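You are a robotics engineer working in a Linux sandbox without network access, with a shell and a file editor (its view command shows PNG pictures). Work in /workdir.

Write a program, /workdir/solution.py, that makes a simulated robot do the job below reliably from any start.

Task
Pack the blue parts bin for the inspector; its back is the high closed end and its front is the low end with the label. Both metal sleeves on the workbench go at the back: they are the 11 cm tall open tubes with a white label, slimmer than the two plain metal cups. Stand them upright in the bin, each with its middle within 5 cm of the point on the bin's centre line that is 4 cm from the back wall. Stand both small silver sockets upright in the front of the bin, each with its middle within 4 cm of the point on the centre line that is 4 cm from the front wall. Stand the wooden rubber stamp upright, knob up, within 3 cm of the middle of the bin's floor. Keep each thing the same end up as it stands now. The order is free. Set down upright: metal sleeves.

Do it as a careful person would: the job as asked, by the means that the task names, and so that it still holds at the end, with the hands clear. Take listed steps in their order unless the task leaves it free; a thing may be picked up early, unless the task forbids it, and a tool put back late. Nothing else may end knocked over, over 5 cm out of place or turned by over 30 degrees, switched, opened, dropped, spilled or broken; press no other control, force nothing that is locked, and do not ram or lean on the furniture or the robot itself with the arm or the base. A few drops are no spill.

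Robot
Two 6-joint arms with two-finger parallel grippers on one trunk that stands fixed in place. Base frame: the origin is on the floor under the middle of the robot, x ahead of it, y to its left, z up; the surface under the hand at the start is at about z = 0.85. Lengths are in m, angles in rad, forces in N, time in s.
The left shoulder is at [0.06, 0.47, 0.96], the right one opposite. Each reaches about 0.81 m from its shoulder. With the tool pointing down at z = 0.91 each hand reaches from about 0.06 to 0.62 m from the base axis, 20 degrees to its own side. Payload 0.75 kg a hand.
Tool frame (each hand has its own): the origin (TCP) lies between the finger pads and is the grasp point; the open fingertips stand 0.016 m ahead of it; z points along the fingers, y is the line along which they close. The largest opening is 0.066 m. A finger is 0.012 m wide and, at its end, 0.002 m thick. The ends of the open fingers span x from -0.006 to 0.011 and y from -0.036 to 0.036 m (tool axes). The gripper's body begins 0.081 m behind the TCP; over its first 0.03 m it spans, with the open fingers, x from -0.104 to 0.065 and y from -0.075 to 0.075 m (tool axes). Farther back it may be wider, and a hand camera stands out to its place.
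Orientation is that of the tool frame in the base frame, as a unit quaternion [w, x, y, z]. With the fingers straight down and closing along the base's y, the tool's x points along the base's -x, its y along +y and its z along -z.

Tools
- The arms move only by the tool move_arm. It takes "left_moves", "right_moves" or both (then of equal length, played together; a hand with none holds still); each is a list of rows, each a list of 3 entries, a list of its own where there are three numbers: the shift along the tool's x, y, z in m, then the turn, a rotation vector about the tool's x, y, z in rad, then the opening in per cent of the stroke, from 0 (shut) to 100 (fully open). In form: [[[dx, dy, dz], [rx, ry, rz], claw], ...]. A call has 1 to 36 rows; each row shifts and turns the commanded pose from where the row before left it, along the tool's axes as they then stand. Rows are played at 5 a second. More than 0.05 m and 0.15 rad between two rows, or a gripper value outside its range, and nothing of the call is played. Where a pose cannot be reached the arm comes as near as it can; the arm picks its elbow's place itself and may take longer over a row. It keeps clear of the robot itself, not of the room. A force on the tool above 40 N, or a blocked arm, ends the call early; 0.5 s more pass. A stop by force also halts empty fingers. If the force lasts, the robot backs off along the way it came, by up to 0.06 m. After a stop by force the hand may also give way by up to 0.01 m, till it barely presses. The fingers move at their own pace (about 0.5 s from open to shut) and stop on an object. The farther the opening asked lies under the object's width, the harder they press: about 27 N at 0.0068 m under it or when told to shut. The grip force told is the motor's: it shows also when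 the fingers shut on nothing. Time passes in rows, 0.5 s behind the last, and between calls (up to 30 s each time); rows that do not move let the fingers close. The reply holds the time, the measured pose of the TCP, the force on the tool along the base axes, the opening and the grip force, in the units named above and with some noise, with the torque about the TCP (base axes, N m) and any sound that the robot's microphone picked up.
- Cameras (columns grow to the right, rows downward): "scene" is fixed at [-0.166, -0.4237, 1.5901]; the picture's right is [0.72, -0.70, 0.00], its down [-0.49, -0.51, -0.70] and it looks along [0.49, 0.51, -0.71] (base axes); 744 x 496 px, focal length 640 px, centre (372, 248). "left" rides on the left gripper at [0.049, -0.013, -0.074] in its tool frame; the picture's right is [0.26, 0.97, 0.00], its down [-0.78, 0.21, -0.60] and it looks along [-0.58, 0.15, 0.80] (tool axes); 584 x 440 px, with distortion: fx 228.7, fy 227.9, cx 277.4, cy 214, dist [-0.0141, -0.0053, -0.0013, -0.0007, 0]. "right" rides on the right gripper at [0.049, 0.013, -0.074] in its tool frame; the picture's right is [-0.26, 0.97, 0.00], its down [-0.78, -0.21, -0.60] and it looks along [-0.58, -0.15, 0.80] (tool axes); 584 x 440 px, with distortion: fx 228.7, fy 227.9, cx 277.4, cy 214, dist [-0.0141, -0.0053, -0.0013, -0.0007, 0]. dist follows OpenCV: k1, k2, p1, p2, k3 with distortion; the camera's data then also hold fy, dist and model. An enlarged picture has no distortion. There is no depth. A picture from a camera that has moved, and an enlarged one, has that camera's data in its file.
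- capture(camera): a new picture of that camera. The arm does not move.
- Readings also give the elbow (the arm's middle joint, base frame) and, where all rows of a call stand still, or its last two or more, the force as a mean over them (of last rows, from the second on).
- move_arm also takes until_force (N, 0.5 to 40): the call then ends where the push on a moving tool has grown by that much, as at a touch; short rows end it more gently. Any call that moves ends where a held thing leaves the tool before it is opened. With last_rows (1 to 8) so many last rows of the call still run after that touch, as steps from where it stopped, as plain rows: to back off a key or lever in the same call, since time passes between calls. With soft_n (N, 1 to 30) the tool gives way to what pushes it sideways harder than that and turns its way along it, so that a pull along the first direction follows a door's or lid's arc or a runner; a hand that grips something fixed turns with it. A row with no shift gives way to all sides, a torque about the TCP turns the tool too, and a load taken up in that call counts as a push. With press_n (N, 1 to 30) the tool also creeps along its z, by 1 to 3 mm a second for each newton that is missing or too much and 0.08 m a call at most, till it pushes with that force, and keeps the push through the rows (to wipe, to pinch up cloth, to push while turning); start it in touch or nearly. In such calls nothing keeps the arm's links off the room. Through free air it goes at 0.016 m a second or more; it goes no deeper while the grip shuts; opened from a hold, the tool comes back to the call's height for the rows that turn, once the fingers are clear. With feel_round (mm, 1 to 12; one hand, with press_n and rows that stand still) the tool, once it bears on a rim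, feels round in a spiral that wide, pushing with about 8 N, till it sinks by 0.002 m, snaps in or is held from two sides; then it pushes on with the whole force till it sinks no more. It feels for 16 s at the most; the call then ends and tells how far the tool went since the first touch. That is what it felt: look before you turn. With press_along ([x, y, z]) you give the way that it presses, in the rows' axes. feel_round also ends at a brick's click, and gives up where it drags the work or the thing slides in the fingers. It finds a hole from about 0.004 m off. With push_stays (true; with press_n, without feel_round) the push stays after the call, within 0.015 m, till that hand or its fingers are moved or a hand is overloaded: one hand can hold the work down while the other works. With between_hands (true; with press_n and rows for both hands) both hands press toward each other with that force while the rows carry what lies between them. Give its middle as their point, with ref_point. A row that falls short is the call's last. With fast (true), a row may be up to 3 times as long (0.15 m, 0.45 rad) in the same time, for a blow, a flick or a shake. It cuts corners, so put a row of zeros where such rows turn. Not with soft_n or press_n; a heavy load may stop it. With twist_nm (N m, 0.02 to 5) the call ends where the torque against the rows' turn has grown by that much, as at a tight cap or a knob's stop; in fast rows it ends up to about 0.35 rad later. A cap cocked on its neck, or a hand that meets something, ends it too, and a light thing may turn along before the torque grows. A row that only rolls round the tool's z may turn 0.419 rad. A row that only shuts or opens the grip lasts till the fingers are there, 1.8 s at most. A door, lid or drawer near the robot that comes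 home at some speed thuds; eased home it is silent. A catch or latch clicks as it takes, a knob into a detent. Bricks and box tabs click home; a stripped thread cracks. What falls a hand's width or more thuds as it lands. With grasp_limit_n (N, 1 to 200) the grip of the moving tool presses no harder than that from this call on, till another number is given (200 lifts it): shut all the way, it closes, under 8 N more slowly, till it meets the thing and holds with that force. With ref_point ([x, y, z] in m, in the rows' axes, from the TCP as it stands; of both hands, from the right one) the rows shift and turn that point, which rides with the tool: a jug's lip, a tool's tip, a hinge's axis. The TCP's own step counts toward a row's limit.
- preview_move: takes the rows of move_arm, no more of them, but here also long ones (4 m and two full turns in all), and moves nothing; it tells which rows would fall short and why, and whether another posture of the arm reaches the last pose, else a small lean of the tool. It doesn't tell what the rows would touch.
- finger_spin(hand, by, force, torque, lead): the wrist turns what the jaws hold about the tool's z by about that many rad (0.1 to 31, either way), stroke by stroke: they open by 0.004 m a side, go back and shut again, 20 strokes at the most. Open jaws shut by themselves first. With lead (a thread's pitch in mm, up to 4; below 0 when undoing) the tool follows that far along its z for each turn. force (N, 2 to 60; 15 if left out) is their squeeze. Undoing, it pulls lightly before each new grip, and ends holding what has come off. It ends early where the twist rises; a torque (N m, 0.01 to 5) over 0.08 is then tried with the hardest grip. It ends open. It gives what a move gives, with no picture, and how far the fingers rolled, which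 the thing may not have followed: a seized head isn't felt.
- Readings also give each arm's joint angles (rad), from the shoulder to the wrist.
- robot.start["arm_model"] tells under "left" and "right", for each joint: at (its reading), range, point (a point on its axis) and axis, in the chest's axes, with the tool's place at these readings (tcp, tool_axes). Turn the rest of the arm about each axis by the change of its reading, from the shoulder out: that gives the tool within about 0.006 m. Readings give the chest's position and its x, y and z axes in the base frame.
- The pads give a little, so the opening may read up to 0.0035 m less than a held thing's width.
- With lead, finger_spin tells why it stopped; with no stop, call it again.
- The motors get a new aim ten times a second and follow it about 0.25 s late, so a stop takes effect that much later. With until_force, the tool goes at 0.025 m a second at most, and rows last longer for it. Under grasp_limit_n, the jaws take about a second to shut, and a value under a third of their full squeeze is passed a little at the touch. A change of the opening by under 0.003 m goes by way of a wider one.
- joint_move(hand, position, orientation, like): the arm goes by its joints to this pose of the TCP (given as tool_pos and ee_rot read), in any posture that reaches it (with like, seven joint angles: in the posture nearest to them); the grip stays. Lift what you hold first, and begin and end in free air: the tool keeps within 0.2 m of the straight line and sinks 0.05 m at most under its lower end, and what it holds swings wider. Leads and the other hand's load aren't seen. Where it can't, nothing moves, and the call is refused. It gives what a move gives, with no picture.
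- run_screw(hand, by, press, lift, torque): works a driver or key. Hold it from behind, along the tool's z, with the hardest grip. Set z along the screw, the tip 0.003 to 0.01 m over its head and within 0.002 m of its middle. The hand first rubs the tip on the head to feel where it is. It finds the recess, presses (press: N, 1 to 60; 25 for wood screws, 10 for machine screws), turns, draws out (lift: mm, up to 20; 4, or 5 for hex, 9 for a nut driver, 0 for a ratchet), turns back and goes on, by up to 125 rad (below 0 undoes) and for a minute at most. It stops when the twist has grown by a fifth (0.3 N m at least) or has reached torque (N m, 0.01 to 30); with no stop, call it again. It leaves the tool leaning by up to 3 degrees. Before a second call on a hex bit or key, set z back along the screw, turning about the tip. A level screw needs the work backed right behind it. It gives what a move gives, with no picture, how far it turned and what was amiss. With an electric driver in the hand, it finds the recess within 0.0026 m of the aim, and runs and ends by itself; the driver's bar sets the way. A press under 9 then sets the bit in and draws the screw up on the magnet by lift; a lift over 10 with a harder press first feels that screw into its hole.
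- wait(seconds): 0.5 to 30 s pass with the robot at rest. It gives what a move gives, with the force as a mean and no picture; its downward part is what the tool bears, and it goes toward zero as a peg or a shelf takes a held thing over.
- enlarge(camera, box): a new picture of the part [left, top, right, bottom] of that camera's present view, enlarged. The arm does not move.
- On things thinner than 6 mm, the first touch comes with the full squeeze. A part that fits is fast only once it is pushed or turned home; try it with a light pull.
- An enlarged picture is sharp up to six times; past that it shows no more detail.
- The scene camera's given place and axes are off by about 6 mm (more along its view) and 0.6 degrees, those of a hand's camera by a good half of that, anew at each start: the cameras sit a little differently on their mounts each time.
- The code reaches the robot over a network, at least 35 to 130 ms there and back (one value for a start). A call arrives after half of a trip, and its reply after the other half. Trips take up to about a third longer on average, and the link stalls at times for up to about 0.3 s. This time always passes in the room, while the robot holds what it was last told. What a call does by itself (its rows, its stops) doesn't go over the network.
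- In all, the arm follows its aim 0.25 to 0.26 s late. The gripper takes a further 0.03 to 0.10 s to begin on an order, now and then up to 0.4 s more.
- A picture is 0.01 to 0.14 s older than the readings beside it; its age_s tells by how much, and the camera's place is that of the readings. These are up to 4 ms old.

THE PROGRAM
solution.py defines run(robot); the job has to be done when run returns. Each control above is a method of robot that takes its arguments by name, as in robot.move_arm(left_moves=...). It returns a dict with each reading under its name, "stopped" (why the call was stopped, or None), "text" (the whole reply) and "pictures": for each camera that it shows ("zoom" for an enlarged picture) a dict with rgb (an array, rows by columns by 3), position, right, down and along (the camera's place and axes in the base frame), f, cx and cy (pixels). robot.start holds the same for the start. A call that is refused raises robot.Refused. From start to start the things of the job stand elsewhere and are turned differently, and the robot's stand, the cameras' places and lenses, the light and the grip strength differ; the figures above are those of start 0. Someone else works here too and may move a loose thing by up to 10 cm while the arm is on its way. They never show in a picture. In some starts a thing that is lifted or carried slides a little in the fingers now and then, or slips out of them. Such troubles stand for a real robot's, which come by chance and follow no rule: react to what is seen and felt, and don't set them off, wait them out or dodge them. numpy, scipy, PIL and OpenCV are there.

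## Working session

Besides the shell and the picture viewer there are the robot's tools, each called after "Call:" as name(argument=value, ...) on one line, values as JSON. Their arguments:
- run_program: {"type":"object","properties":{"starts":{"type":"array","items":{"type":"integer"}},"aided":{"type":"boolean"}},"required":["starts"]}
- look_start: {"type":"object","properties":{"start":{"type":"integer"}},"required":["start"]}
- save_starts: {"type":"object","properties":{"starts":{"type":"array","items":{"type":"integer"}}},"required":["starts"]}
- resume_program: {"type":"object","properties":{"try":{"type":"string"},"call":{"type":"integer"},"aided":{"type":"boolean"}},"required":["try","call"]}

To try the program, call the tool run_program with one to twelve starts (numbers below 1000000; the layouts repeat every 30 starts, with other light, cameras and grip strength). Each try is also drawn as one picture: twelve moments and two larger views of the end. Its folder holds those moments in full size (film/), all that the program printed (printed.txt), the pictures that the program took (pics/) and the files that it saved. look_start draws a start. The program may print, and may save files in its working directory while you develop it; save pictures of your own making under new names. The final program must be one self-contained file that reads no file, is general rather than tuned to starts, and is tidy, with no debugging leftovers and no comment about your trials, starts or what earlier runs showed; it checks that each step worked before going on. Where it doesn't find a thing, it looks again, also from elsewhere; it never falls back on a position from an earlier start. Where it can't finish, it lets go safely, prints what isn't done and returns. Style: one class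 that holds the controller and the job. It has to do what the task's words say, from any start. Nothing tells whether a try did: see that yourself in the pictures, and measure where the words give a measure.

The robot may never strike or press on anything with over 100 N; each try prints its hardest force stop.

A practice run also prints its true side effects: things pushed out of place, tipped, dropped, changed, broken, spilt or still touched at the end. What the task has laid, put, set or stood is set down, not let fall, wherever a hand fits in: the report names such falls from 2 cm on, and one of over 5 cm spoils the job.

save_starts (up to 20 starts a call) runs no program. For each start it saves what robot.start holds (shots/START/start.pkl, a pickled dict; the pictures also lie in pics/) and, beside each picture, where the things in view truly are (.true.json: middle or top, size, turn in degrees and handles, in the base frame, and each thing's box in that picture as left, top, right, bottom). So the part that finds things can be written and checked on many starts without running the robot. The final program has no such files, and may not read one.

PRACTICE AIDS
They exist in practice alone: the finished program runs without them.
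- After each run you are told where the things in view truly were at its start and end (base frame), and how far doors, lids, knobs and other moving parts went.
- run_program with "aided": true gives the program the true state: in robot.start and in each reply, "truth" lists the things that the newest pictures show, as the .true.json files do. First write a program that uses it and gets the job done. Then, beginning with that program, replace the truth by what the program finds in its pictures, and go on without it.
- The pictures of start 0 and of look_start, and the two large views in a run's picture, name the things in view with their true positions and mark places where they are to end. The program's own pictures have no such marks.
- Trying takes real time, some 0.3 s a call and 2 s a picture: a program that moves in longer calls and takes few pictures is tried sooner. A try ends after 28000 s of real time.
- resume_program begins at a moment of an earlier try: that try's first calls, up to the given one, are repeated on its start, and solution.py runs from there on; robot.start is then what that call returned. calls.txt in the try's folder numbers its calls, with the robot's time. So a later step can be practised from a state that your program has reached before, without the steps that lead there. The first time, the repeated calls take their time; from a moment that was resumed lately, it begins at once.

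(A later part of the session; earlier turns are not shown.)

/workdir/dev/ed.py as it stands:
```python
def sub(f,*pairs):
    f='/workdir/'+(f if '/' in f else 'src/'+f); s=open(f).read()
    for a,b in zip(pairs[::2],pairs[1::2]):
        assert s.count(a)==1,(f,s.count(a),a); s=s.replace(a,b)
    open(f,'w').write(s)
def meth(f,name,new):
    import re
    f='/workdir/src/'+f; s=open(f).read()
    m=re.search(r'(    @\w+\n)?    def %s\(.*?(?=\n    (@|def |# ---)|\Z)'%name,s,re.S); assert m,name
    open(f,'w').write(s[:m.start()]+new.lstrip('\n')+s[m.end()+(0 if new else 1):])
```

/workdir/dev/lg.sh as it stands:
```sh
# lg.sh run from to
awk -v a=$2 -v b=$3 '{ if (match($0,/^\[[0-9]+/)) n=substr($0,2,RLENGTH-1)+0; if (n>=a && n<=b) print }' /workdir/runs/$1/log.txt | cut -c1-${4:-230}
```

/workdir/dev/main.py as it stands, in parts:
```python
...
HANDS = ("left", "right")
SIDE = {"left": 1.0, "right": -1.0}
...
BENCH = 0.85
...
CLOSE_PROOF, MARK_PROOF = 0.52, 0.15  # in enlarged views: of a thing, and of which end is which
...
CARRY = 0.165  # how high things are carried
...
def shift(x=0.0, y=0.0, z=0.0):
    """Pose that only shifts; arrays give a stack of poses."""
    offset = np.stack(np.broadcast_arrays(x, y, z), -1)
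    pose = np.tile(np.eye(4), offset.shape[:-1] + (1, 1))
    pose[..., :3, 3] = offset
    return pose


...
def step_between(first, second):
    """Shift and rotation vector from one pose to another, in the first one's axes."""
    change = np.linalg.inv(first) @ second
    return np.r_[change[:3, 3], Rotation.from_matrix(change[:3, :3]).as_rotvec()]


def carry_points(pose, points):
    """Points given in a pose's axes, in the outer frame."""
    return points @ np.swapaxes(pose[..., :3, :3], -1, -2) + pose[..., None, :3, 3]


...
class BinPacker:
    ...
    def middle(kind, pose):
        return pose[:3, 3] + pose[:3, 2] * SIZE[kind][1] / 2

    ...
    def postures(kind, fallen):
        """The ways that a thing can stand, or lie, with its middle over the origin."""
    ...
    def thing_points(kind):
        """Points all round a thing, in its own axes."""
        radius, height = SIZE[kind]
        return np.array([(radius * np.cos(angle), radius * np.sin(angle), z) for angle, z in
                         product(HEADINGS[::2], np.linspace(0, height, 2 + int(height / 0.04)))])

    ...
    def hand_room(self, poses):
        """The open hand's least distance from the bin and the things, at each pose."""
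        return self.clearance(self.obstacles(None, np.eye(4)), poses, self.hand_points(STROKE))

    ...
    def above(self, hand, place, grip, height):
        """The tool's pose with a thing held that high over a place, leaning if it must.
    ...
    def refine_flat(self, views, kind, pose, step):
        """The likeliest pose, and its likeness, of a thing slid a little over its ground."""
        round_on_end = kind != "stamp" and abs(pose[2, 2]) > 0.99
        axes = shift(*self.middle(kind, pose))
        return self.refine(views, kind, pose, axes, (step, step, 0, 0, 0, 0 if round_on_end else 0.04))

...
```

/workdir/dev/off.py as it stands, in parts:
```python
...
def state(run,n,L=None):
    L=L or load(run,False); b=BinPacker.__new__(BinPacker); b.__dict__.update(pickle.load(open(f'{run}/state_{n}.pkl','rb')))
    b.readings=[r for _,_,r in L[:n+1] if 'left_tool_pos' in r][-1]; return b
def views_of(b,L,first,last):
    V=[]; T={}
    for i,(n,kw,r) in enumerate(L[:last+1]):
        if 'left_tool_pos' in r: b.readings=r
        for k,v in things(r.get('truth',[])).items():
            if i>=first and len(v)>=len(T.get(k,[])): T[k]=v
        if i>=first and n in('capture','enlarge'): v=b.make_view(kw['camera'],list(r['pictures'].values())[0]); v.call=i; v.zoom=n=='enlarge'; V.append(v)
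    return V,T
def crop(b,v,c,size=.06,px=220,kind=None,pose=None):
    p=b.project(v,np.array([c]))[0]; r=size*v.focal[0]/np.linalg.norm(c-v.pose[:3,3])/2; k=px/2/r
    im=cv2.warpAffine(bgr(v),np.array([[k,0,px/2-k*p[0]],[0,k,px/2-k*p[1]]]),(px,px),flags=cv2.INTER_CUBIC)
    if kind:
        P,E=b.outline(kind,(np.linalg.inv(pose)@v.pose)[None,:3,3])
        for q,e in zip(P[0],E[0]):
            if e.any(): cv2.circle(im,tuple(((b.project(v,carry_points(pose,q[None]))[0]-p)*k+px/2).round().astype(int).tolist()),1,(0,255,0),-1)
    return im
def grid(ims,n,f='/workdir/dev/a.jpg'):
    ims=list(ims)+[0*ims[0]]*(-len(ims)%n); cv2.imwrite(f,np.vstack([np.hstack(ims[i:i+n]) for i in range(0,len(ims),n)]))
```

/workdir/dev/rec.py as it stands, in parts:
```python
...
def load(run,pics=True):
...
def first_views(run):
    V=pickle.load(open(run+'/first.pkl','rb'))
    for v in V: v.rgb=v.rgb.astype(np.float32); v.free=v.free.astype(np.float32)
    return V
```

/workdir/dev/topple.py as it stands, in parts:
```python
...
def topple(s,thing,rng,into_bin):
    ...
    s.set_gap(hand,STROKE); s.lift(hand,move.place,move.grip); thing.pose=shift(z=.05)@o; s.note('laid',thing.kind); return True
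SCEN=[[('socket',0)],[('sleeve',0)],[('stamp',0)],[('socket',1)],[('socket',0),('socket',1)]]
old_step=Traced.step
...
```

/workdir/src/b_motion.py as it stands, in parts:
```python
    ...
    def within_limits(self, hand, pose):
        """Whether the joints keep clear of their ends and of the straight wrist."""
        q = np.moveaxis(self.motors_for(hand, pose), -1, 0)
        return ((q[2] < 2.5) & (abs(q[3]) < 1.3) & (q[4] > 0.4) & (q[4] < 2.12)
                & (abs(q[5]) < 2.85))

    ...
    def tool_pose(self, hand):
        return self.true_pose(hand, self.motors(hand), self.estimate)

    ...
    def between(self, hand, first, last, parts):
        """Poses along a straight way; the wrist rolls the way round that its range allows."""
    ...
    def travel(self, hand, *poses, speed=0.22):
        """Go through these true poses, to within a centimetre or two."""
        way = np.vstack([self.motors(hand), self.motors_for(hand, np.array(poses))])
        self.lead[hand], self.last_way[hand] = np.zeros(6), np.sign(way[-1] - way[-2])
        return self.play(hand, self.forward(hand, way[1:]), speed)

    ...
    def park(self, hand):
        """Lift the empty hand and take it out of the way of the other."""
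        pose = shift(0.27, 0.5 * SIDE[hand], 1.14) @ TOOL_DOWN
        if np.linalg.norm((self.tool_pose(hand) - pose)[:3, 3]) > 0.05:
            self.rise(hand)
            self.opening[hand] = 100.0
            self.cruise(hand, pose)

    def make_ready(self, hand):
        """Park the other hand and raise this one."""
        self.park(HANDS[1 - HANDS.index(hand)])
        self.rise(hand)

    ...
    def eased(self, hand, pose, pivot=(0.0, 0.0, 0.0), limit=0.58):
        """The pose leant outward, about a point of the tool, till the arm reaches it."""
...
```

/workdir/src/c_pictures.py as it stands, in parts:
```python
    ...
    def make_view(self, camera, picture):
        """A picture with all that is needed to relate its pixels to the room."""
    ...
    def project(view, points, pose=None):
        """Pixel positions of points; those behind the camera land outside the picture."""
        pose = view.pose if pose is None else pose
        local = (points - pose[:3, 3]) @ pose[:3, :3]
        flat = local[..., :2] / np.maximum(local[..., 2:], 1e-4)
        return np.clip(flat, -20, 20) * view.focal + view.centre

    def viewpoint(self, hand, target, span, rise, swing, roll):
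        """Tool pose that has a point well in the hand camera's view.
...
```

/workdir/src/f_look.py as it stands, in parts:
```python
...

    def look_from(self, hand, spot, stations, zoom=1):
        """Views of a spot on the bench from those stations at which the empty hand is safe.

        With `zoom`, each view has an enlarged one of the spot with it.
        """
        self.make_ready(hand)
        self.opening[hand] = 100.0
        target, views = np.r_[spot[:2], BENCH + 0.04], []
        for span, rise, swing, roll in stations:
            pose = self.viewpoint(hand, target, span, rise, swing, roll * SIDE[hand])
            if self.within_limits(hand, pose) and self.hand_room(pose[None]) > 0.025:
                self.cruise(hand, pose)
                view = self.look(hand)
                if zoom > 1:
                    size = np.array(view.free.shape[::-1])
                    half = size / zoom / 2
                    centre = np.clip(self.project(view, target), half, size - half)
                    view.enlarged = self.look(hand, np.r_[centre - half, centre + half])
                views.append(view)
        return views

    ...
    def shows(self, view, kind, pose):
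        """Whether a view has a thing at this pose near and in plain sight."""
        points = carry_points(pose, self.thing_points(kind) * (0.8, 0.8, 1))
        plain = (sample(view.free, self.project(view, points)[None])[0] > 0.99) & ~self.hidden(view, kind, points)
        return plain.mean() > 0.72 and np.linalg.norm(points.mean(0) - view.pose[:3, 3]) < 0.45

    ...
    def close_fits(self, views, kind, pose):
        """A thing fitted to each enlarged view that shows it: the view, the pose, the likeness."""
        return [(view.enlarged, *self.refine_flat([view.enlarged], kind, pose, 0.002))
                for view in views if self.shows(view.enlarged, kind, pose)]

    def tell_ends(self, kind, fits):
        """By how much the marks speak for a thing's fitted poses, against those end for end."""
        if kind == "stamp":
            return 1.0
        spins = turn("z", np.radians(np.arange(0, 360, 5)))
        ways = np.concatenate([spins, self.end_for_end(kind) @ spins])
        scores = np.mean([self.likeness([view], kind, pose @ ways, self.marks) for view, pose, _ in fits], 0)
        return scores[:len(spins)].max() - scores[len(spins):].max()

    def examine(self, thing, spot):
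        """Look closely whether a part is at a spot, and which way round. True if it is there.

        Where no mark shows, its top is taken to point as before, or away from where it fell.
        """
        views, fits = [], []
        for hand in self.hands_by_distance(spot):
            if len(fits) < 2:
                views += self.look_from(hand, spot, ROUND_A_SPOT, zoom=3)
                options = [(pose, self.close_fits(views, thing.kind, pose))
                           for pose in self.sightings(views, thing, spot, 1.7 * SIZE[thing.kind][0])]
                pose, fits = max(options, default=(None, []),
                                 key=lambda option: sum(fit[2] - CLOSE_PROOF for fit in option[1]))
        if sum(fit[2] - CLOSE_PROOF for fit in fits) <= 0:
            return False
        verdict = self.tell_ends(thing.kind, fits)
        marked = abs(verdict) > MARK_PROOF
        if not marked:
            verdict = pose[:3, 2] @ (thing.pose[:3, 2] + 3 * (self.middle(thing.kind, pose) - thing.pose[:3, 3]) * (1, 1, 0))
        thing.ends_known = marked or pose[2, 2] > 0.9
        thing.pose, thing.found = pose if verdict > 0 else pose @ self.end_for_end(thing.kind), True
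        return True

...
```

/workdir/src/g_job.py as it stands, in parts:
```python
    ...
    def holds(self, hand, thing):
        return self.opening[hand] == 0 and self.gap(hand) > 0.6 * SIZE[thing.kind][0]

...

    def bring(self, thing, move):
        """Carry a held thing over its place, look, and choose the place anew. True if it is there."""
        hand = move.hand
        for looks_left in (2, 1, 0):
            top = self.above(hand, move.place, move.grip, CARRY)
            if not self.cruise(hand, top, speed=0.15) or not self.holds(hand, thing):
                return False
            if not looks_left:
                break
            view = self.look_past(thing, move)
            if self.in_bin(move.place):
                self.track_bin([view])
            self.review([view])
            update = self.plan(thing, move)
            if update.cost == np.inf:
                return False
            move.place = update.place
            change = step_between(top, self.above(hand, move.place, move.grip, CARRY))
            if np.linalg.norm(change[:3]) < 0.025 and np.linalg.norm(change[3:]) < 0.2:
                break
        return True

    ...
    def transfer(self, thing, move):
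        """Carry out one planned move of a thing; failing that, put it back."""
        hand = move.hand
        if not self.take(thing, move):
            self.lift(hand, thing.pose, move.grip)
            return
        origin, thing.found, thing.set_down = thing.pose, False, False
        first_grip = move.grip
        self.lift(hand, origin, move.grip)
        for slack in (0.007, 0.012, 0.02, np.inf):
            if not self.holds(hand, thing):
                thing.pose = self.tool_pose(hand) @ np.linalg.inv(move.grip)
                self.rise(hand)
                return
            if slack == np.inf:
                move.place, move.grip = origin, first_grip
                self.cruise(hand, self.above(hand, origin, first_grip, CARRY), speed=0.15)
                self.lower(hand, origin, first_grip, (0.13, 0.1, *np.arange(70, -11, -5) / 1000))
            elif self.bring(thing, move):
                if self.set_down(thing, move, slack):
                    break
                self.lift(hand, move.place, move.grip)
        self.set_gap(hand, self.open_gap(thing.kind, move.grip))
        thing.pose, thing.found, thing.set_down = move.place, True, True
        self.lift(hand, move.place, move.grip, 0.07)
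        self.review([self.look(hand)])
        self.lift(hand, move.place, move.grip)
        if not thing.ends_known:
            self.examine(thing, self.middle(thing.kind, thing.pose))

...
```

View /workdir/dev/a.jpg

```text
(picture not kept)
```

```bash
cd /workdir && sh dev/lg.sh 019_start3 150 181 170 | grep -v "review\| lift " ; sh dev/lg.sh 019_start3 439 445 170 | grep close; ls -la /tmp/close.pkl; cat dev/t29.py
```

```text
[154 t264]  lower True 0.035 (1,-1,-2)(0,0,0)(0,0,3)(0,1,1)(-1,1,1) [0.8, 0.3, 6.8] 1.9
[155 t264]  in hand (-1,-1,0) 0 deg socket(359,-329,894) tilt90 err(-2,-2,4) T83
  !! call 156 t 265.8 ['stopped in row 3 (right hand): the held thing left the tool; the commanded pose is now the measured one']
[156 t266] **  lower False -0.012 (0,1,1) [1.3, 0.6, -5.5] -1.3
[157 t267] ** set_down failed socket
[168 t282]   search socket False 3 0.17 0.72(323,-393) 0.51(279,-341) 0.39(216,-247) 0.31(271,-354) 0.29(245,-241)
[168 t282]   search socket True 3 0.17 0.49(271,-347) 0.48(248,-289) 0.48(234,-164) 0.48(193,-313) 0.46(193,-296)
[174 t293]   search socket False 2 0.02 0.40(277,-342) 0.29(266,-356)
[174 t293]   search socket True 2 0.02 0.42(264,-342) 0.33(273,-356)
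[174 t293]   close socket(264,-342,859) tilt90 err(-7,6,1) T90 0.40 0.47
[174 t293]   close socket(277,-342,864) err(6,6,6) T90 0.36 0.39
[174 t293]   close socket(273,-356,859) tilt90 err(2,-8,1) T90 0.35 0.34
[174 t293] **  examine False (279,-341,864)  True
[180 t301]   search socket False 2 0.02 0.40(277,-342) 0.31(266,-357)
[180 t301]   search socket True 2 0.02 0.39(265,-342) 0.33(274,-356)
[180 t301]   close socket(277,-342,864) err(6,6,6) T90 0.40 0.43
[180 t301]   close socket(265,-342,859) tilt90 err(-6,6,1) T90 0.40 0.42
[180 t301]   close socket(274,-356,859) tilt90 err(3,-8,1) T90 0.37 0.31
[180 t301]   close socket(266,-357,864) err(-5,-9,6) T90 0.29 0.31
[180 t301] **  examine False (271,-347,859)  True
[439 t700]   close socket(277,-341,864) err(6,6,6) T90 0.38 0.41
[439 t700]   close socket(265,-341,859) tilt90 err(-5,6,1) T90 0.36 0.47
[439 t700]   close socket(267,-357,864) err(-4,-10,6) T90 0.34 0.31
[445 t708]   close socket(277,-341,864) err(6,6,6) T90 0.45 0.39
[445 t708]   close socket(264,-342,859) tilt90 err(-6,4,1) T90 0.36 0.45
[445 t708]   close socket(273,-349,859) tilt90 err(3,-2,1) T90 0.60 0.46
-rw-r--r-- 1 agent agent 893986051 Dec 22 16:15 /tmp/close.pkl
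from off import *
X=pickle.load(open('/tmp/close.pkl','rb'))
for o in X:
    b=o.b; fits=[(v,p,0) for v,p in zip(o.zooms,o.poses)]; kind=o.kind
    spins = turn("z", np.radians(np.arange(0, 360, 5))); ways = np.concatenate([spins, b.end_for_end(kind) @ spins])
    sc=np.array([b.likeness([v],kind,p@ways,b.marks) for v,p,_ in fits]).reshape(len(fits),2,-1)
    print(o.name,kind,'stand' if o.early else 'LYING','%.2f'%b.tell_ends(kind,fits),np.round(sc.mean(0).max(1)*100),np.round(sc.max(2)*100).astype(int).tolist())
```

```bash
cd /workdir && cat > dev/t35.py <<'EOF'
from off import *
run='runs/019_start3'; L=load(run); n=max(int(f.split('_')[-1][:-4]) for f in glob.glob(run+'/state_*.pkl') if int(f.split('_')[-1][:-4])<170); b=state(run,n,L); b.first_views=first_views(run)
V,T=views_of(b,L,175,180); c=np.array([.271,-.348,.859])
W=[v for v in V if not v.zoom]; Z=[v for v in V if v.zoom]
P=shift(*c[:2],BENCH)@b.postures('socket',True); best=max([b.refine_flat([z],'socket',p,.002) for p in P for z in Z[:1]],key=lambda r:r[1]); print(best[1]); p=best[0]
print([round(b.refine_flat([v],'socket',p,.001)[1],2) for v in W+Z], b.refine_flat(W,'socket',p,.001)[1])
grid([crop(b,v,c,.07,300,'socket',p) for v in W+Z],4)
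EOF
python dev/t35.py
```

```text
0.6919090192281704
[np.float64(0.35), np.float64(0.36), np.float64(0.69), np.float64(0.56)] 0.3177086589220368
```

View /workdir/dev/a.jpg

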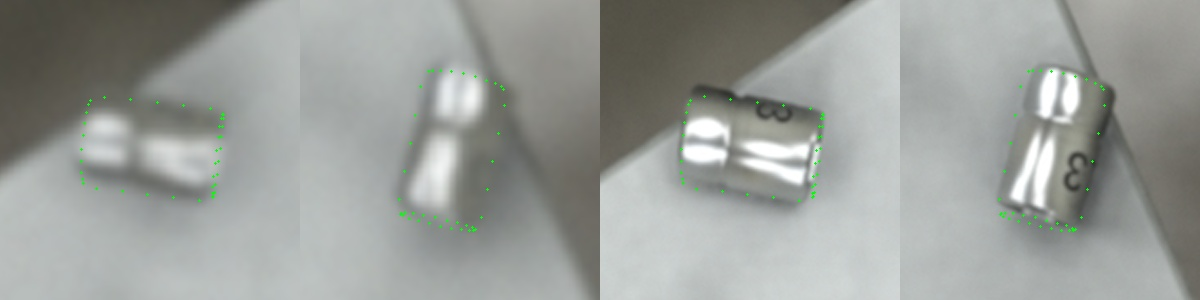

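```bash
cd /workdir/dev && python - <<'EOF'
from ed import *
meth('b_motion.py','cruise','''
    def cruise(self, hand, pose, load=None):
        """Travel above the things, swerving back and up where a tall one is near the way.

        `load` are points on what the hand holds, in tool axes; they are kept above the bin.
        """
        start = self.tool_pose(hand)
        length, angle = np.linalg.norm(step_between(start, pose).reshape(2, 3), axis=1)
        parts = np.linspace(0, 1, 3 + int(max(length / 0.08, angle / 0.27)))[:-1]
        way = self.eased(hand, self.between(hand, start, pose, parts[1:] if load is None else parts))
        for _ in range(8):
            way[self.hand_room(way) < 0.02, :3, 3] += (-0.012, 0, 0.004)
            if load is not None:
                lowest = carry_points(self.eased(hand, way), load)[..., 2].min(1)
                way[:, 2, 3] += np.clip(BENCH + CARRY - lowest, 0, 0.01)
        return self.travel(hand, *self.eased(hand, way), pose, speed=0.22 if load is None else 0.15)
''')
sub('g_job.py','''    def bring(self, thing, move):
        """Carry a held thing over its place, look, and choose the place anew. True if it is there."""
        hand = move.hand
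        for looks_left in (2, 1, 0):
            top = self.above(hand, move.place, move.grip, CARRY)
            if not self.cruise(hand, top, speed=0.15) or not self.holds(hand, thing):
                return False
''','''    def carry(self, thing, move):
        """Take a held thing to high above its place. True if it gets there."""
        load = carry_points(np.linalg.inv(move.grip), self.thing_points(thing.kind))
        top = self.above(move.hand, move.place, move.grip, CARRY)
        return self.cruise(move.hand, top, load) and self.holds(move.hand, thing)

    def bring(self, thing, move):
        """Carry a held thing over its place, look, and choose the place anew. True if it is there."""
        hand = move.hand
        for looks_left in (2, 1, 0):
            top = self.above(hand, move.place, move.grip, CARRY)
            if not self.carry(thing, move):
                return False
''','''                self.cruise(hand, self.above(hand, origin, first_grip, CARRY), speed=0.15)
''','''                self.carry(thing, move)
''')
meth('c_pictures.py','look','''
    def look(self, camera, target=None, zoom=1):
        """Take a picture; with `zoom`, it has an enlarged one around a point with it."""
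        view = self.make_view(camera, self.robot.capture(camera=camera)["pictures"][camera])
        if zoom > 1:
            size = np.array(view.free.shape[::-1])
            half = size / zoom / 2
            centre = np.clip(self.project(view, target), half, size - half)
            box = [int(edge) for edge in np.r_[centre - half, centre + half]]
            reply = self.robot.enlarge(camera=camera, box=box)
            view.enlarged = self.make_view(camera, reply["pictures"]["zoom"])
        return view
''')
meth('f_look.py','look_from','''
    def look_from(self, hand, spot, stations, zoom=1):
        """Views of a spot on the bench from those stations at which the empty hand is safe."""
        self.make_ready(hand)
        self.opening[hand] = 100.0
        target, views = np.r_[spot[:2], BENCH + 0.04], []
        for span, rise, swing, roll in stations:
            pose = self.viewpoint(hand, target, span, rise, swing, roll * SIDE[hand])
            if self.within_limits(hand, pose) and self.hand_room(pose[None]) > 0.025:
                self.cruise(hand, pose)
                views.append(self.look(hand, target, zoom))
        return views
''')
sub('f_look.py','np.linalg.norm(points.mean(0) - view.pose[:3, 3]) < 0.45','np.linalg.norm(points.mean(0) - view.pose[:3, 3]) < 0.002 * view.focal[0]',
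'''        verdict = self.tell_ends(thing.kind, fits)
''','''        verdict = self.tell_ends(thing.kind, fits)
        if abs(verdict) < MARK_PROOF and thing.kind == "sleeve":
            for hand in HANDS:
                self.park(hand)
            scene = self.look("scene", self.middle(thing.kind, pose), zoom=3)
            verdict += self.tell_ends(thing.kind, self.close_fits([scene], thing.kind, pose))
''','''        if kind == "stamp":
            return 1.0
''','''        if kind == "stamp" or not fits:
            return float(kind == "stamp")
''')
EOF
grep -n "self.look(" ../src/*.py; cd ..; sh dev/build.sh; python dev/p1.py 0 1
python - <<'EOF'
s=open('/workdir/dev/topple.py').read()
s=s.replace("SCEN=[[('socket',0)],[('sleeve',0)],[('stamp',0)],[('socket',1)],[('socket',0),('socket',1)]]","SCEN=[[],[('sleeve',0),('sleeve',0)],[],[],[]]")
open('/workdir/dev/topple.py','w').write(s)
EOF
python -c "import solution"
```

```text
../src/f_look.py:13:                views.append(self.look(hand, target, zoom))
../src/f_look.py:34:        views = [self.look("scene")]
../src/f_look.py:107:                self.estimate[BIN] = self.search_bin([*views, self.look("scene")])
../src/f_look.py:169:            scene = self.look("scene", self.middle(thing.kind, pose), zoom=3)
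../src/g_job.py:46:            self.review([self.look(hand)])
../src/g_job.py:91:        view, tool = self.look(move.hand), self.tool_pose(move.hand)
../src/g_job.py:171:        self.review([self.look(hand)])
 0 |so R 15 p-9 |so R 2 p-4 |st L 9 p22* |sl R 10 p-35* |sl R 5 p0*  t4
 1 |so L 3 p-14 |so R 1 p-4 |st L 3 p13 |sl L 7 p-35* |sl R 5 p13*  t3
```

Call:
run_program(starts=[91,61,96,101,100,102,103,104,105,107,108,109], aided=true)

```text
start 91: the program ran to its end; ended at 780 s after 520 calls; force stops 0; side effects: none; picture: runs/020_start91/film.png
truly, at the start (base frame, m): socket middle [0.28, 0.109, 0.864], turned -162.0 degrees; parts bin top [0.359, -0.063, 0.854], turned -97.0 degrees; socket middle [0.3, -0.267, 0.864], turned 6.0 degrees; rubber stamp middle [0.327, 0.203, 0.889], turned -90.0 degrees; metal sleeve middle [0.396, 0.14, 0.905], turned 73.0 degrees; metal sleeve middle [0.376, -0.319, 0.905], turned 2.0 degrees; parts bin middle [0.359, -0.063, 0.912], turned -97.0 degrees; scouring pad middle [0.545, -0.255, 0.855]; filter housing middle [0.605, 0.165, 0.995], turned -86.0 degrees; filter bowl middle [0.54, 0.375, 0.91], turned -90.0 degrees
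truly, at the end (base frame, m): socket middle [0.301, -0.088, 0.868], turned 85.0 degrees; parts bin top [0.359, -0.063, 0.854], turned -97.0 degrees; socket middle [0.304, -0.04, 0.868], turned 101.0 degrees; rubber stamp middle [0.345, -0.065, 0.893], turned -99.0 degrees; metal sleeve middle [0.411, -0.032, 0.909], turned -49.0 degrees; metal sleeve middle [0.4, -0.107, 0.909], turned 143.0 degrees; filter bowl middle [0.54, 0.375, 0.91], turned -90.0 degrees; sponge middle [0.54, 0.52, 0.866]; dust cap middle [0.57, -0.53, 0.858], turned -90.0 degrees; nut middle [0.592, 0.64, 0.868], turned -50.0 degrees
truly, parts that move: sander trigger turns from 0 (shut) to 6 (open) degrees: -0 at the start, -0 to -0 on the way, -0 at the end
53 lost socket(284,108,864) err(-4,-73,0) T0; 53 take failed socket; 72 find_again True socket(288,181,864) err(0,0,0) T0; 219 laid sleeve; 237 find_again True sleeve(386,162,879) tilt90 err(-0,1,-1) T90; 358 laid sleeve; 373 find_again True sleeve(313,-334,879) tilt90 err(-2,-1,-1) T90
The bin is packed. cpu 92

start 61: the program ran to its end; ended at 629 s after 441 calls; force stops 0; side effects: none; picture: runs/020_start61/film.png
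truly, at the start (base frame, m): socket middle [0.28, 0.109, 0.864], turned -162.0 degrees; parts bin top [0.359, -0.063, 0.854], turned -97.0 degrees; socket middle [0.3, -0.267, 0.864], turned 6.0 degrees; rubber stamp middle [0.327, 0.203, 0.889], turned -90.0 degrees; metal sleeve middle [0.396, 0.14, 0.905], turned 73.0 degrees; metal sleeve middle [0.376, -0.319, 0.905], turned 2.0 degrees; parts bin middle [0.359, -0.063, 0.912], turned -97.0 degrees; filter housing middle [0.605, 0.165, 0.995], turned -86.0 degrees; scouring pad middle [0.545, -0.255, 0.855]; filter bowl middle [0.54, 0.375, 0.91], turned -90.0 degrees; filter bowl middle [0.65, 0.39, 0.91], turned -90.0 degrees
truly, at the end (base frame, m): socket middle [0.3, -0.085, 0.868], turned 176.0 degrees; parts bin top [0.359, -0.063, 0.854], turned -97.0 degrees; socket middle [0.306, -0.042, 0.868], turned 103.0 degrees; rubber stamp middle [0.343, -0.071, 0.893], turned -97.0 degrees; metal sleeve middle [0.408, -0.032, 0.909], turned -44.0 degrees; metal sleeve middle [0.4, -0.099, 0.909], turned 34.0 degrees; filter bowl middle [0.54, 0.375, 0.91], turned -90.0 degrees; sponge middle [0.54, 0.52, 0.866]; dust cap middle [0.57, -0.53, 0.858], turned -90.0 degrees; nut middle [0.592, 0.64, 0.868], turned -50.0 degrees
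truly, parts that move: sander trigger turns from 0 (shut) to 6 (open) degrees: -0 at the start, -0 to -0 on the way, -0 at the end
189 laid sleeve; 207 find_again True sleeve(386,177,879) tilt90 err(-3,-0,-1) T90; 333 laid sleeve; 345 find_again True sleeve(350,-342,879) tilt90 err(1,1,-1) T90
The bin is packed. cpu 61

start 96: the program ran to its end; ended at 775 s after 532 calls; force stops 0; side effects: sleeve tipped; sleeve tipped; picture: runs/020_start96/film.png
truly, at the start (base frame, m): socket middle [0.313, -0.021, 0.864], turned 109.0 degrees; parts bin top [0.42, -0.15, 0.854], turned -90.0 degrees; socket middle [0.319, -0.441, 0.864], turned -61.0 degrees; rubber stamp middle [0.32, 0.111, 0.889], turned -90.0 degrees; metal sleeve middle [0.416, -0.001, 0.905], turned -14.0 degrees; metal sleeve middle [0.374, -0.364, 0.905], turned 172.0 degrees; parts bin middle [0.42, -0.15, 0.912], turned -90.0 degrees; filter housing middle [0.655, 0.115, 0.995], turned -86.0 degrees; scouring pad middle [0.595, -0.305, 0.855]
truly, at the end (base frame, m): socket middle [0.364, -0.178, 0.868], turned 64.0 degrees; parts bin top [0.42, -0.15, 0.854], turned -90.0 degrees; socket middle [0.367, -0.129, 0.868], turned -51.0 degrees; rubber stamp middle [0.414, -0.137, 0.893], turned -92.0 degrees; metal sleeve middle [0.467, -0.182, 0.909], turned 50.0 degrees; metal sleeve middle [0.467, -0.116, 0.909], turned 49.0 degrees
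truly, parts that move: sander trigger turns from 0 (shut) to 6 (open) degrees: -0 at the start, -0 to -0 on the way, -0 at the end
98 take failed socket; 117 find_again True socket(409,-443,864) err(-0,0,0) T0; 224 laid sleeve; 244 find_again True sleeve(427,42,879) tilt90 err(1,1,-1) T90; 264  in hand (-6,-22,-1) 16 deg sleeve(339,88,1039) tilt81 err(1,-1,1) T97; 414 laid sleeve; 427 find_again True sleeve(356,-408,879) tilt90 err(-7,-2,-1) T90
The bin is packed. cpu 67

start 101: the program ran to its end; ended at 690 s after 474 calls; force stops 0; side effects: none; picture: runs/020_start101/film.png
truly, at the start (base frame, m): socket middle [0.276, -0.01, 0.864], turned 143.0 degrees; parts bin top [0.392, -0.109, 0.854], turned 176.0 degrees; socket middle [0.278, -0.399, 0.864], turned -80.0 degrees; rubber stamp middle [0.296, 0.182, 0.889], turned -90.0 degrees; metal sleeve middle [0.367, 0.17, 0.905], turned -87.0 degrees; metal sleeve middle [0.409, -0.28, 0.905], turned 9.0 degrees; parts bin middle [0.392, -0.109, 0.912], turned 176.0 degrees; scouring pad middle [0.545, -0.255, 0.855]; filter housing middle [0.605, 0.165, 0.995], turned -86.0 degrees; dust cap middle [0.57, -0.53, 0.858], turned -90.0 degrees; sander trigger middle [0.751, -0.293, 0.902], turned to -0.0 degrees (shut 0.0, open 6.0); belt sander middle [0.669, -0.332, 0.868], turned -90.0 degrees; filter bowl middle [0.54, 0.375, 0.91], turned -90.0 degrees
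truly, at the end (base frame, m): socket middle [0.426, -0.051, 0.868], turned 134.0 degrees; parts bin top [0.392, -0.109, 0.854], turned 176.0 degrees; socket middle [0.382, -0.051, 0.868], turned -40.0 degrees; rubber stamp middle [0.394, -0.092, 0.893], turned -123.0 degrees; metal sleeve middle [0.423, -0.153, 0.909], turned -44.0 degrees; metal sleeve middle [0.358, -0.151, 0.909], turned -8.0 degrees; filter bowl middle [0.54, 0.375, 0.91], turned -90.0 degrees; sponge middle [0.54, 0.52, 0.866]; dust cap middle [0.57, -0.53, 0.858], turned -90.0 degrees; nut middle [0.592, 0.64, 0.868], turned -50.0 degrees
truly, parts that move: sander trigger turns from 0 (shut) to 6 (open) degrees: -0 at the start, -0 to -0 on the way, -0 at the end
160 lost socket(431,-45,868) err(1,-1,0) T0; 178 find_again True socket(431,-46,868) err(-1,-1,0) T0; 247 laid sleeve; 262 find_again True sleeve(316,186,879) tilt90 err(2,1,-1) T90; 331 laid sleeve; 343 find_again True sleeve(380,-319,879) tilt90 err(-1,0,-1) T90
The bin is packed. cpu 67

start 100: the program ran to its end; ended at 389 s after 257 calls; force stops 0; side effects: none; picture: runs/020_start100/film.png
truly, at the start (base frame, m): socket middle [0.275, 0.085, 0.864], turned -50.0 degrees; parts bin top [0.335, -0.09, 0.854], turned -64.0 degrees; socket middle [0.295, -0.326, 0.864], turned 74.0 degrees; rubber stamp middle [0.405, 0.305, 0.889], turned -90.0 degrees; metal sleeve middle [0.395, 0.082, 0.905], turned -22.0 degrees; metal sleeve middle [0.378, -0.396, 0.905], turned -165.0 degrees; parts bin middle [0.335, -0.09, 0.912], turned -64.0 degrees; scouring pad middle [0.545, -0.255, 0.855]; dust cap middle [0.57, -0.53, 0.858], turned -90.0 degrees; filter housing middle [0.605, 0.165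, 0.995], turned -86.0 degrees; belt sander middle [0.669, -0.332, 0.868], turned -90.0 degrees; sander trigger middle [0.751, -0.293, 0.902], turned to -0.0 degrees (shut 0.0, open 6.0)
truly, at the end (base frame, m): socket middle [0.272, -0.086, 0.868], turned -8.0 degrees; parts bin top [0.335, -0.09, 0.854], turned -64.0 degrees; socket middle [0.293, -0.125, 0.868], turned 84.0 degrees; rubber stamp middle [0.326, -0.109, 0.893], turned 115.0 degrees; metal sleeve middle [0.398, -0.1, 0.909], turned -27.0 degrees; metal sleeve middle [0.36, -0.038, 0.909], turned -126.0 degrees; dust cap middle [0.57, -0.53, 0.858], turned -90.0 degrees
truly, parts that move: sander trigger turns from 0 (shut) to 6 (open) degrees: -0 at the start, -0 to -0 on the way, -0 at the end

The bin is packed. cpu 32

start 102: the program ran to its end; ended at 685 s after 464 calls; force stops 0; side effects: none; picture: runs/020_start102/film.png
truly, at the start (base frame, m): socket middle [0.295, 0.005, 0.864], turned 18.0 degrees; parts bin top [0.37, -0.1, 0.854], turned -90.0 degrees; socket middle [0.294, -0.258, 0.864], turned 102.0 degrees; rubber stamp middle [0.271, 0.132, 0.889], turned -90.0 degrees; metal sleeve middle [0.359, 0.037, 0.905], turned 9.0 degrees; metal sleeve middle [0.394, -0.307, 0.905], turned -11.0 degrees; parts bin middle [0.37, -0.1, 0.912], turned -90.0 degrees; scouring pad middle [0.545, -0.255, 0.855]; filter housing middle [0.605, 0.165, 0.995], turned -86.0 degrees; dust cap middle [0.57, -0.53, 0.858], turned -90.0 degrees; filter bowl middle [0.54, 0.375, 0.91], turned -90.0 degrees; sander trigger middle [0.751, -0.293, 0.902], turned to -0.0 degrees (shut 0.0, open 6.0); belt sander middle [0.669, -0.332, 0.868], turned -90.0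 degrees
truly, at the end (base frame, m): socket middle [0.314, -0.072, 0.868], turned -143.0 degrees; parts bin top [0.37, -0.1, 0.854], turned -90.0 degrees; socket middle [0.313, -0.114, 0.868], turned 85.0 degrees; rubber stamp middle [0.356, -0.086, 0.893], turned -90.0 degrees; metal sleeve middle [0.415, -0.064, 0.909], turned -5.0 degrees; metal sleeve middle [0.415, -0.124, 0.909], turned 2.0 degrees; filter bowl middle [0.54, 0.375, 0.91], turned -90.0 degrees; sponge middle [0.54, 0.52, 0.866]; dust cap middle [0.57, -0.53, 0.858], turned -90.0 degrees
truly, parts that move: sander trigger turns from 0 (shut) to 6 (open) degrees: -0 at the start, -0 to -0 on the way, -0 at the end
70  in hand (1,-1,-10) 0 deg socket(303,60,891) err(8,-1,-1) T52; 85 lost socket(300,60,864) err(15,11,6) T90; 85 take failed socket; 102 find_again True socket(286,50,859) tilt90 err(1,1,1) T90; 202  in hand (-1,4,-1) 19 deg socket(302,59,1028) tilt19 err(2,-1,-1) T1; 202 no plan socket True; 202 bring failed socket; 204  in hand (1,-6,2) 17 deg socket(303,61,1036) tilt18 err(4,-1,2) T19; 234 lost socket(298,62,864) err(-43,-45,0) T0; 234 take failed socket; 253 find_again True socket(342,109,864) err(0,2,0) T0
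The bin is packed. cpu 86

start 103: the program ran to its end; ended at 559 s after 373 calls; force stops 0; side effects: none; picture: runs/020_start103/film.png
truly, at the start (base frame, m): socket middle [0.298, 0.033, 0.864], turned -75.0 degrees; parts bin top [0.334, -0.085, 0.854], turned 86.0 degrees; socket middle [0.299, -0.333, 0.864], turned 70.0 degrees; rubber stamp middle [0.387, 0.327, 0.889], turned -90.0 degrees; metal sleeve middle [0.435, 0.097, 0.905], turned 176.0 degrees; metal sleeve middle [0.428, -0.235, 0.905], turned 164.0 degrees; parts bin middle [0.334, -0.085, 0.912], turned 86.0 degrees; scouring pad middle [0.545, -0.255, 0.855]; filter housing middle [0.605, 0.165, 0.995], turned -86.0 degrees; filter bowl middle [0.54, 0.375, 0.91], turned -90.0 degrees; dust cap middle [0.57, -0.53, 0.858], turned -90.0 degrees; sander trigger middle [0.751, -0.293, 0.902], turned to -0.0 degrees (shut 0.0, open 6.0); belt sander middle [0.669, -0.332, 0.868], turned -90.0 degrees
truly, at the end (base frame, m): socket middle [0.394, -0.06, 0.868], turned -43.0 degrees; parts bin top [0.334, -0.085, 0.854], turned 86.0 degrees; socket middle [0.389, -0.103, 0.868], turned 81.0 degrees; rubber stamp middle [0.339, -0.098, 0.893], turned -92.0 degrees; metal sleeve middle [0.286, -0.117, 0.909], turned 144.0 degrees; metal sleeve middle [0.292, -0.049, 0.909], turned -169.0 degrees; filter bowl middle [0.54, 0.375, 0.91], turned -90.0 degrees; dust cap middle [0.57, -0.53, 0.858], turned -90.0 degrees
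truly, parts that move: sander trigger turns from 0 (shut) to 6 (open) degrees: -0 at the start, -0 to -0 on the way, -0 at the end
99 take failed socket; 121 find_again True socket(331,156,864) err(-1,0,0) T0
The bin is packed. cpu 49

start 104: the program ran to its end; ended at 495 s after 336 calls; force stops 0; side effects: none; picture: runs/020_start104/film.png
truly, at the start (base frame, m): socket middle [0.271, 0.055, 0.864], turned -12.0 degrees; parts bin top [0.356, -0.101, 0.854], turned -177.0 degrees; socket middle [0.278, -0.331, 0.864], turned -17.0 degrees; rubber stamp middle [0.283, 0.334, 0.889], turned -90.0 degrees; metal sleeve middle [0.396, 0.178, 0.905], turned 161.0 degrees; metal sleeve middle [0.372, -0.27, 0.905], turned 95.0 degrees; parts bin middle [0.356, -0.101, 0.912], turned -177.0 degrees; filter housing middle [0.605, 0.165, 0.995], turned -86.0 degrees; scouring pad middle [0.545, -0.255, 0.855]; filter bowl middle [0.54, 0.375, 0.91], turned -90.0 degrees; filter bowl middle [0.65, 0.39, 0.91], turned -90.0 degrees
truly, at the end (base frame, m): socket middle [0.383, -0.042, 0.868], turned 17.0 degrees; parts bin top [0.356, -0.101, 0.854], turned -177.0 degrees; socket middle [0.34, -0.045, 0.868], turned 0.0 degrees; rubber stamp middle [0.346, -0.094, 0.893], turned 136.0 degrees; metal sleeve middle [0.391, -0.144, 0.909], turned 90.0 degrees; metal sleeve middle [0.322, -0.147, 0.909], turned -175.0 degrees; filter bowl middle [0.54, 0.375, 0.91], turned -90.0 degrees; sponge middle [0.54, 0.52, 0.866]; dust cap middle [0.57, -0.53, 0.858], turned -90.0 degrees
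truly, parts that move: sander trigger turns from 0 (shut) to 6 (open) degrees: -0 at the start, -0 to -0 on the way, -0 at the end
104 bin False (0,0,0); 302  in hand (0,-8,-2) 5 deg sleeve(328,-151,1070) tilt4 err(6,0,-1) T1
The bin is packed. cpu 53

start 105: the program ran to its end; ended at 627 s after 447 calls; force stops 0; side effects: none; picture: runs/020_start105/film.png
truly, at the start (base frame, m): socket middle [0.302, 0.072, 0.864], turned -59.0 degrees; parts bin top [0.311, -0.118, 0.854], turned -114.0 degrees; socket middle [0.284, -0.34, 0.864], turned -109.0 degrees; rubber stamp middle [0.363, 0.322, 0.889], turned -90.0 degrees; metal sleeve middle [0.422, 0.129, 0.905], turned -180.0 degrees; metal sleeve middle [0.395, -0.303, 0.905], turned 78.0 degrees; parts bin middle [0.311, -0.118, 0.912], turned -114.0 degrees; scouring pad middle [0.545, -0.255, 0.855]; filter housing middle [0.605, 0.165, 0.995], turned -86.0 degrees; filter bowl middle [0.54, 0.375, 0.91], turned -90.0 degrees; dust cap middle [0.57, -0.53, 0.858], turned -90.0 degrees
truly, at the end (base frame, m): socket middle [0.271, -0.07, 0.868], turned -54.0 degrees; parts bin top [0.311, -0.118, 0.854], turned -114.0 degrees; socket middle [0.251, -0.09, 0.868], turned -25.0 degrees; rubber stamp middle [0.297, -0.109, 0.893], turned -132.0 degrees; metal sleeve middle [0.338, -0.164, 0.909], turned -173.0 degrees; metal sleeve middle [0.368, -0.102, 0.909], turned 100.0 degrees; dust cap middle [0.57, -0.53, 0.858], turned -90.0 degrees
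truly, parts that move: sander trigger turns from 0 (shut) to 6 (open) degrees: -0 at the start, -0 to -0 on the way, -0 at the end; tare key slides from 0 (shut) to 2 (open) mm: -0 at the start, -0 to -0 on the way, -0 at the end
91 lost socket(285,-341,864) err(-13,-63,0) T0; 91 take failed socket; 105 find_again True socket(304,-257,864) err(1,0,0) T0
The bin is packed. cpu 68

start 107: the program ran to its end; ended at 633 s after 431 calls; force stops 0; side effects: none; picture: runs/020_start107/film.png
truly, at the start (base frame, m): socket middle [0.339, 0.131, 0.864], turned -46.0 degrees; parts bin top [0.404, -0.07, 0.854], turned -3.0 degrees; socket middle [0.356, -0.348, 0.864], turned -84.0 degrees; rubber stamp middle [0.342, 0.22, 0.889], turned -90.0 degrees; metal sleeve middle [0.485, 0.218, 0.905], turned 172.0 degrees; metal sleeve middle [0.394, -0.236, 0.905], turned -94.0 degrees; parts bin middle [0.404, -0.07, 0.912], turned -3.0 degrees; scouring pad middle [0.595, -0.205, 0.855]; filter housing middle [0.655, 0.215, 0.995], turned -86.0 degrees; dust cap middle [0.62, -0.48, 0.858], turned -90.0 degrees; filter bowl middle [0.59, 0.425, 0.91], turned -90.0 degrees
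truly, at the end (base frame, m): socket middle [0.371, -0.124, 0.868], turned 11.0 degrees; parts bin top [0.404, -0.07, 0.854], turned -3.0 degrees; socket middle [0.431, -0.127, 0.868], turned -76.0 degrees; rubber stamp middle [0.402, -0.086, 0.893], turned -3.0 degrees; metal sleeve middle [0.375, -0.024, 0.909], turned 151.0 degrees; metal sleeve middle [0.443, -0.026, 0.909], turned -142.0 degrees; filter bowl middle [0.59, 0.425, 0.91], turned -90.0 degrees; sponge middle [0.59, 0.57, 0.866]; dust cap middle [0.62, -0.48, 0.858], turned -90.0 degrees
truly, parts that move: sander trigger turns from 0 (shut) to 6 (open) degrees: -0 at the start, -0 to -0 on the way, -0 at the end
64  in hand (-5,-0,-3) 14 deg socket(361,-294,1023) tilt14 err(-1,2,-2) T1; 64 no plan socket True; 64 bring failed socket; 66 no plan socket True; 66 bring failed socket; 68 no plan socket True; 68 bring failed socket
The bin is packed. cpu 57

start 108: the program ran to its end; ended at 433 s after 303 calls; force stops 0; side effects: none; picture: runs/020_start108/film.png
truly, at the start (base frame, m): socket middle [0.334, 0.088, 0.864], turned -162.0 degrees; parts bin top [0.371, -0.057, 0.854], turned 74.0 degrees; socket middle [0.316, -0.302, 0.864], turned 52.0 degrees; rubber stamp middle [0.299, 0.186, 0.889], turned -90.0 degrees; metal sleeve middle [0.456, 0.098, 0.905], turned -22.0 degrees; metal sleeve middle [0.466, -0.312, 0.905], turned 108.0 degrees; parts bin middle [0.371, -0.057, 0.912], turned 74.0 degrees; scouring pad middle [0.595, -0.205, 0.855]; filter housing middle [0.655, 0.215, 0.995], turned -86.0 degrees
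truly, at the end (base frame, m): socket middle [0.418, -0.092, 0.868], turned -164.0 degrees; parts bin top [0.371, -0.056, 0.854], turned 74.0 degrees; socket middle [0.429, -0.058, 0.868], turned 66.0 degrees; rubber stamp middle [0.385, -0.073, 0.893], turned -120.0 degrees; metal sleeve middle [0.319, -0.081, 0.909], turned -53.0 degrees; metal sleeve middle [0.339, -0.009, 0.909], turned 152.0 degrees; dust cap middle [0.62, -0.48, 0.858], turned -90.0 degrees
truly, parts that move: sander trigger turns from 0 (shut) to 6 (open) degrees: -0 at the start, -0 to -0 on the way, -0 at the end

The bin is packed. cpu 38

start 109: the program ran to its end; ended at 426 s after 298 calls; force stops 0; side effects: none; picture: runs/020_start109/film.png
truly, at the start (base frame, m): socket middle [0.248, 0.037, 0.864], turned -69.0 degrees; parts bin top [0.337, -0.121, 0.854], turned -87.0 degrees; socket middle [0.261, -0.378, 0.864], turned 170.0 degrees; rubber stamp middle [0.408, 0.237, 0.889], turned -90.0 degrees; metal sleeve middle [0.343, 0.135, 0.905], turned 87.0 degrees; metal sleeve middle [0.381, -0.273, 0.905], turned -20.0 degrees; parts bin middle [0.337, -0.121, 0.912], turned -87.0 degrees; scouring pad middle [0.545, -0.255, 0.855]; filter housing middle [0.605, 0.165, 0.995], turned -86.0 degrees; dust cap middle [0.57, -0.53, 0.858], turned -90.0 degrees; filter bowl middle [0.54, 0.375, 0.91], turned -90.0 degrees; sander trigger middle [0.751, -0.293, 0.902], turned to -0.0 degrees (shut 0.0, open 6.0)
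truly, at the end (base frame, m): socket middle [0.275, -0.111, 0.868], turned -80.0 degrees; parts bin top [0.332, -0.122, 0.854], turned -87.0 degrees; socket middle [0.279, -0.145, 0.868], turned -144.0 degrees; rubber stamp middle [0.313, -0.113, 0.893], turned -116.0 degrees; metal sleeve middle [0.373, -0.085, 0.909], turned 88.0 degrees; metal sleeve middle [0.378, -0.154, 0.909], turned -2.0 degrees; filter bowl middle [0.54, 0.375, 0.91], turned -90.0 degrees; dust cap middle [0.57, -0.53, 0.858], turned -90.0 degrees
truly, parts that move: sander trigger turns from 0 (shut) to 6 (open) degrees: -0 at the start, -0 to -0 on the way, -0 at the end

The bin is packed. cpu 39
```

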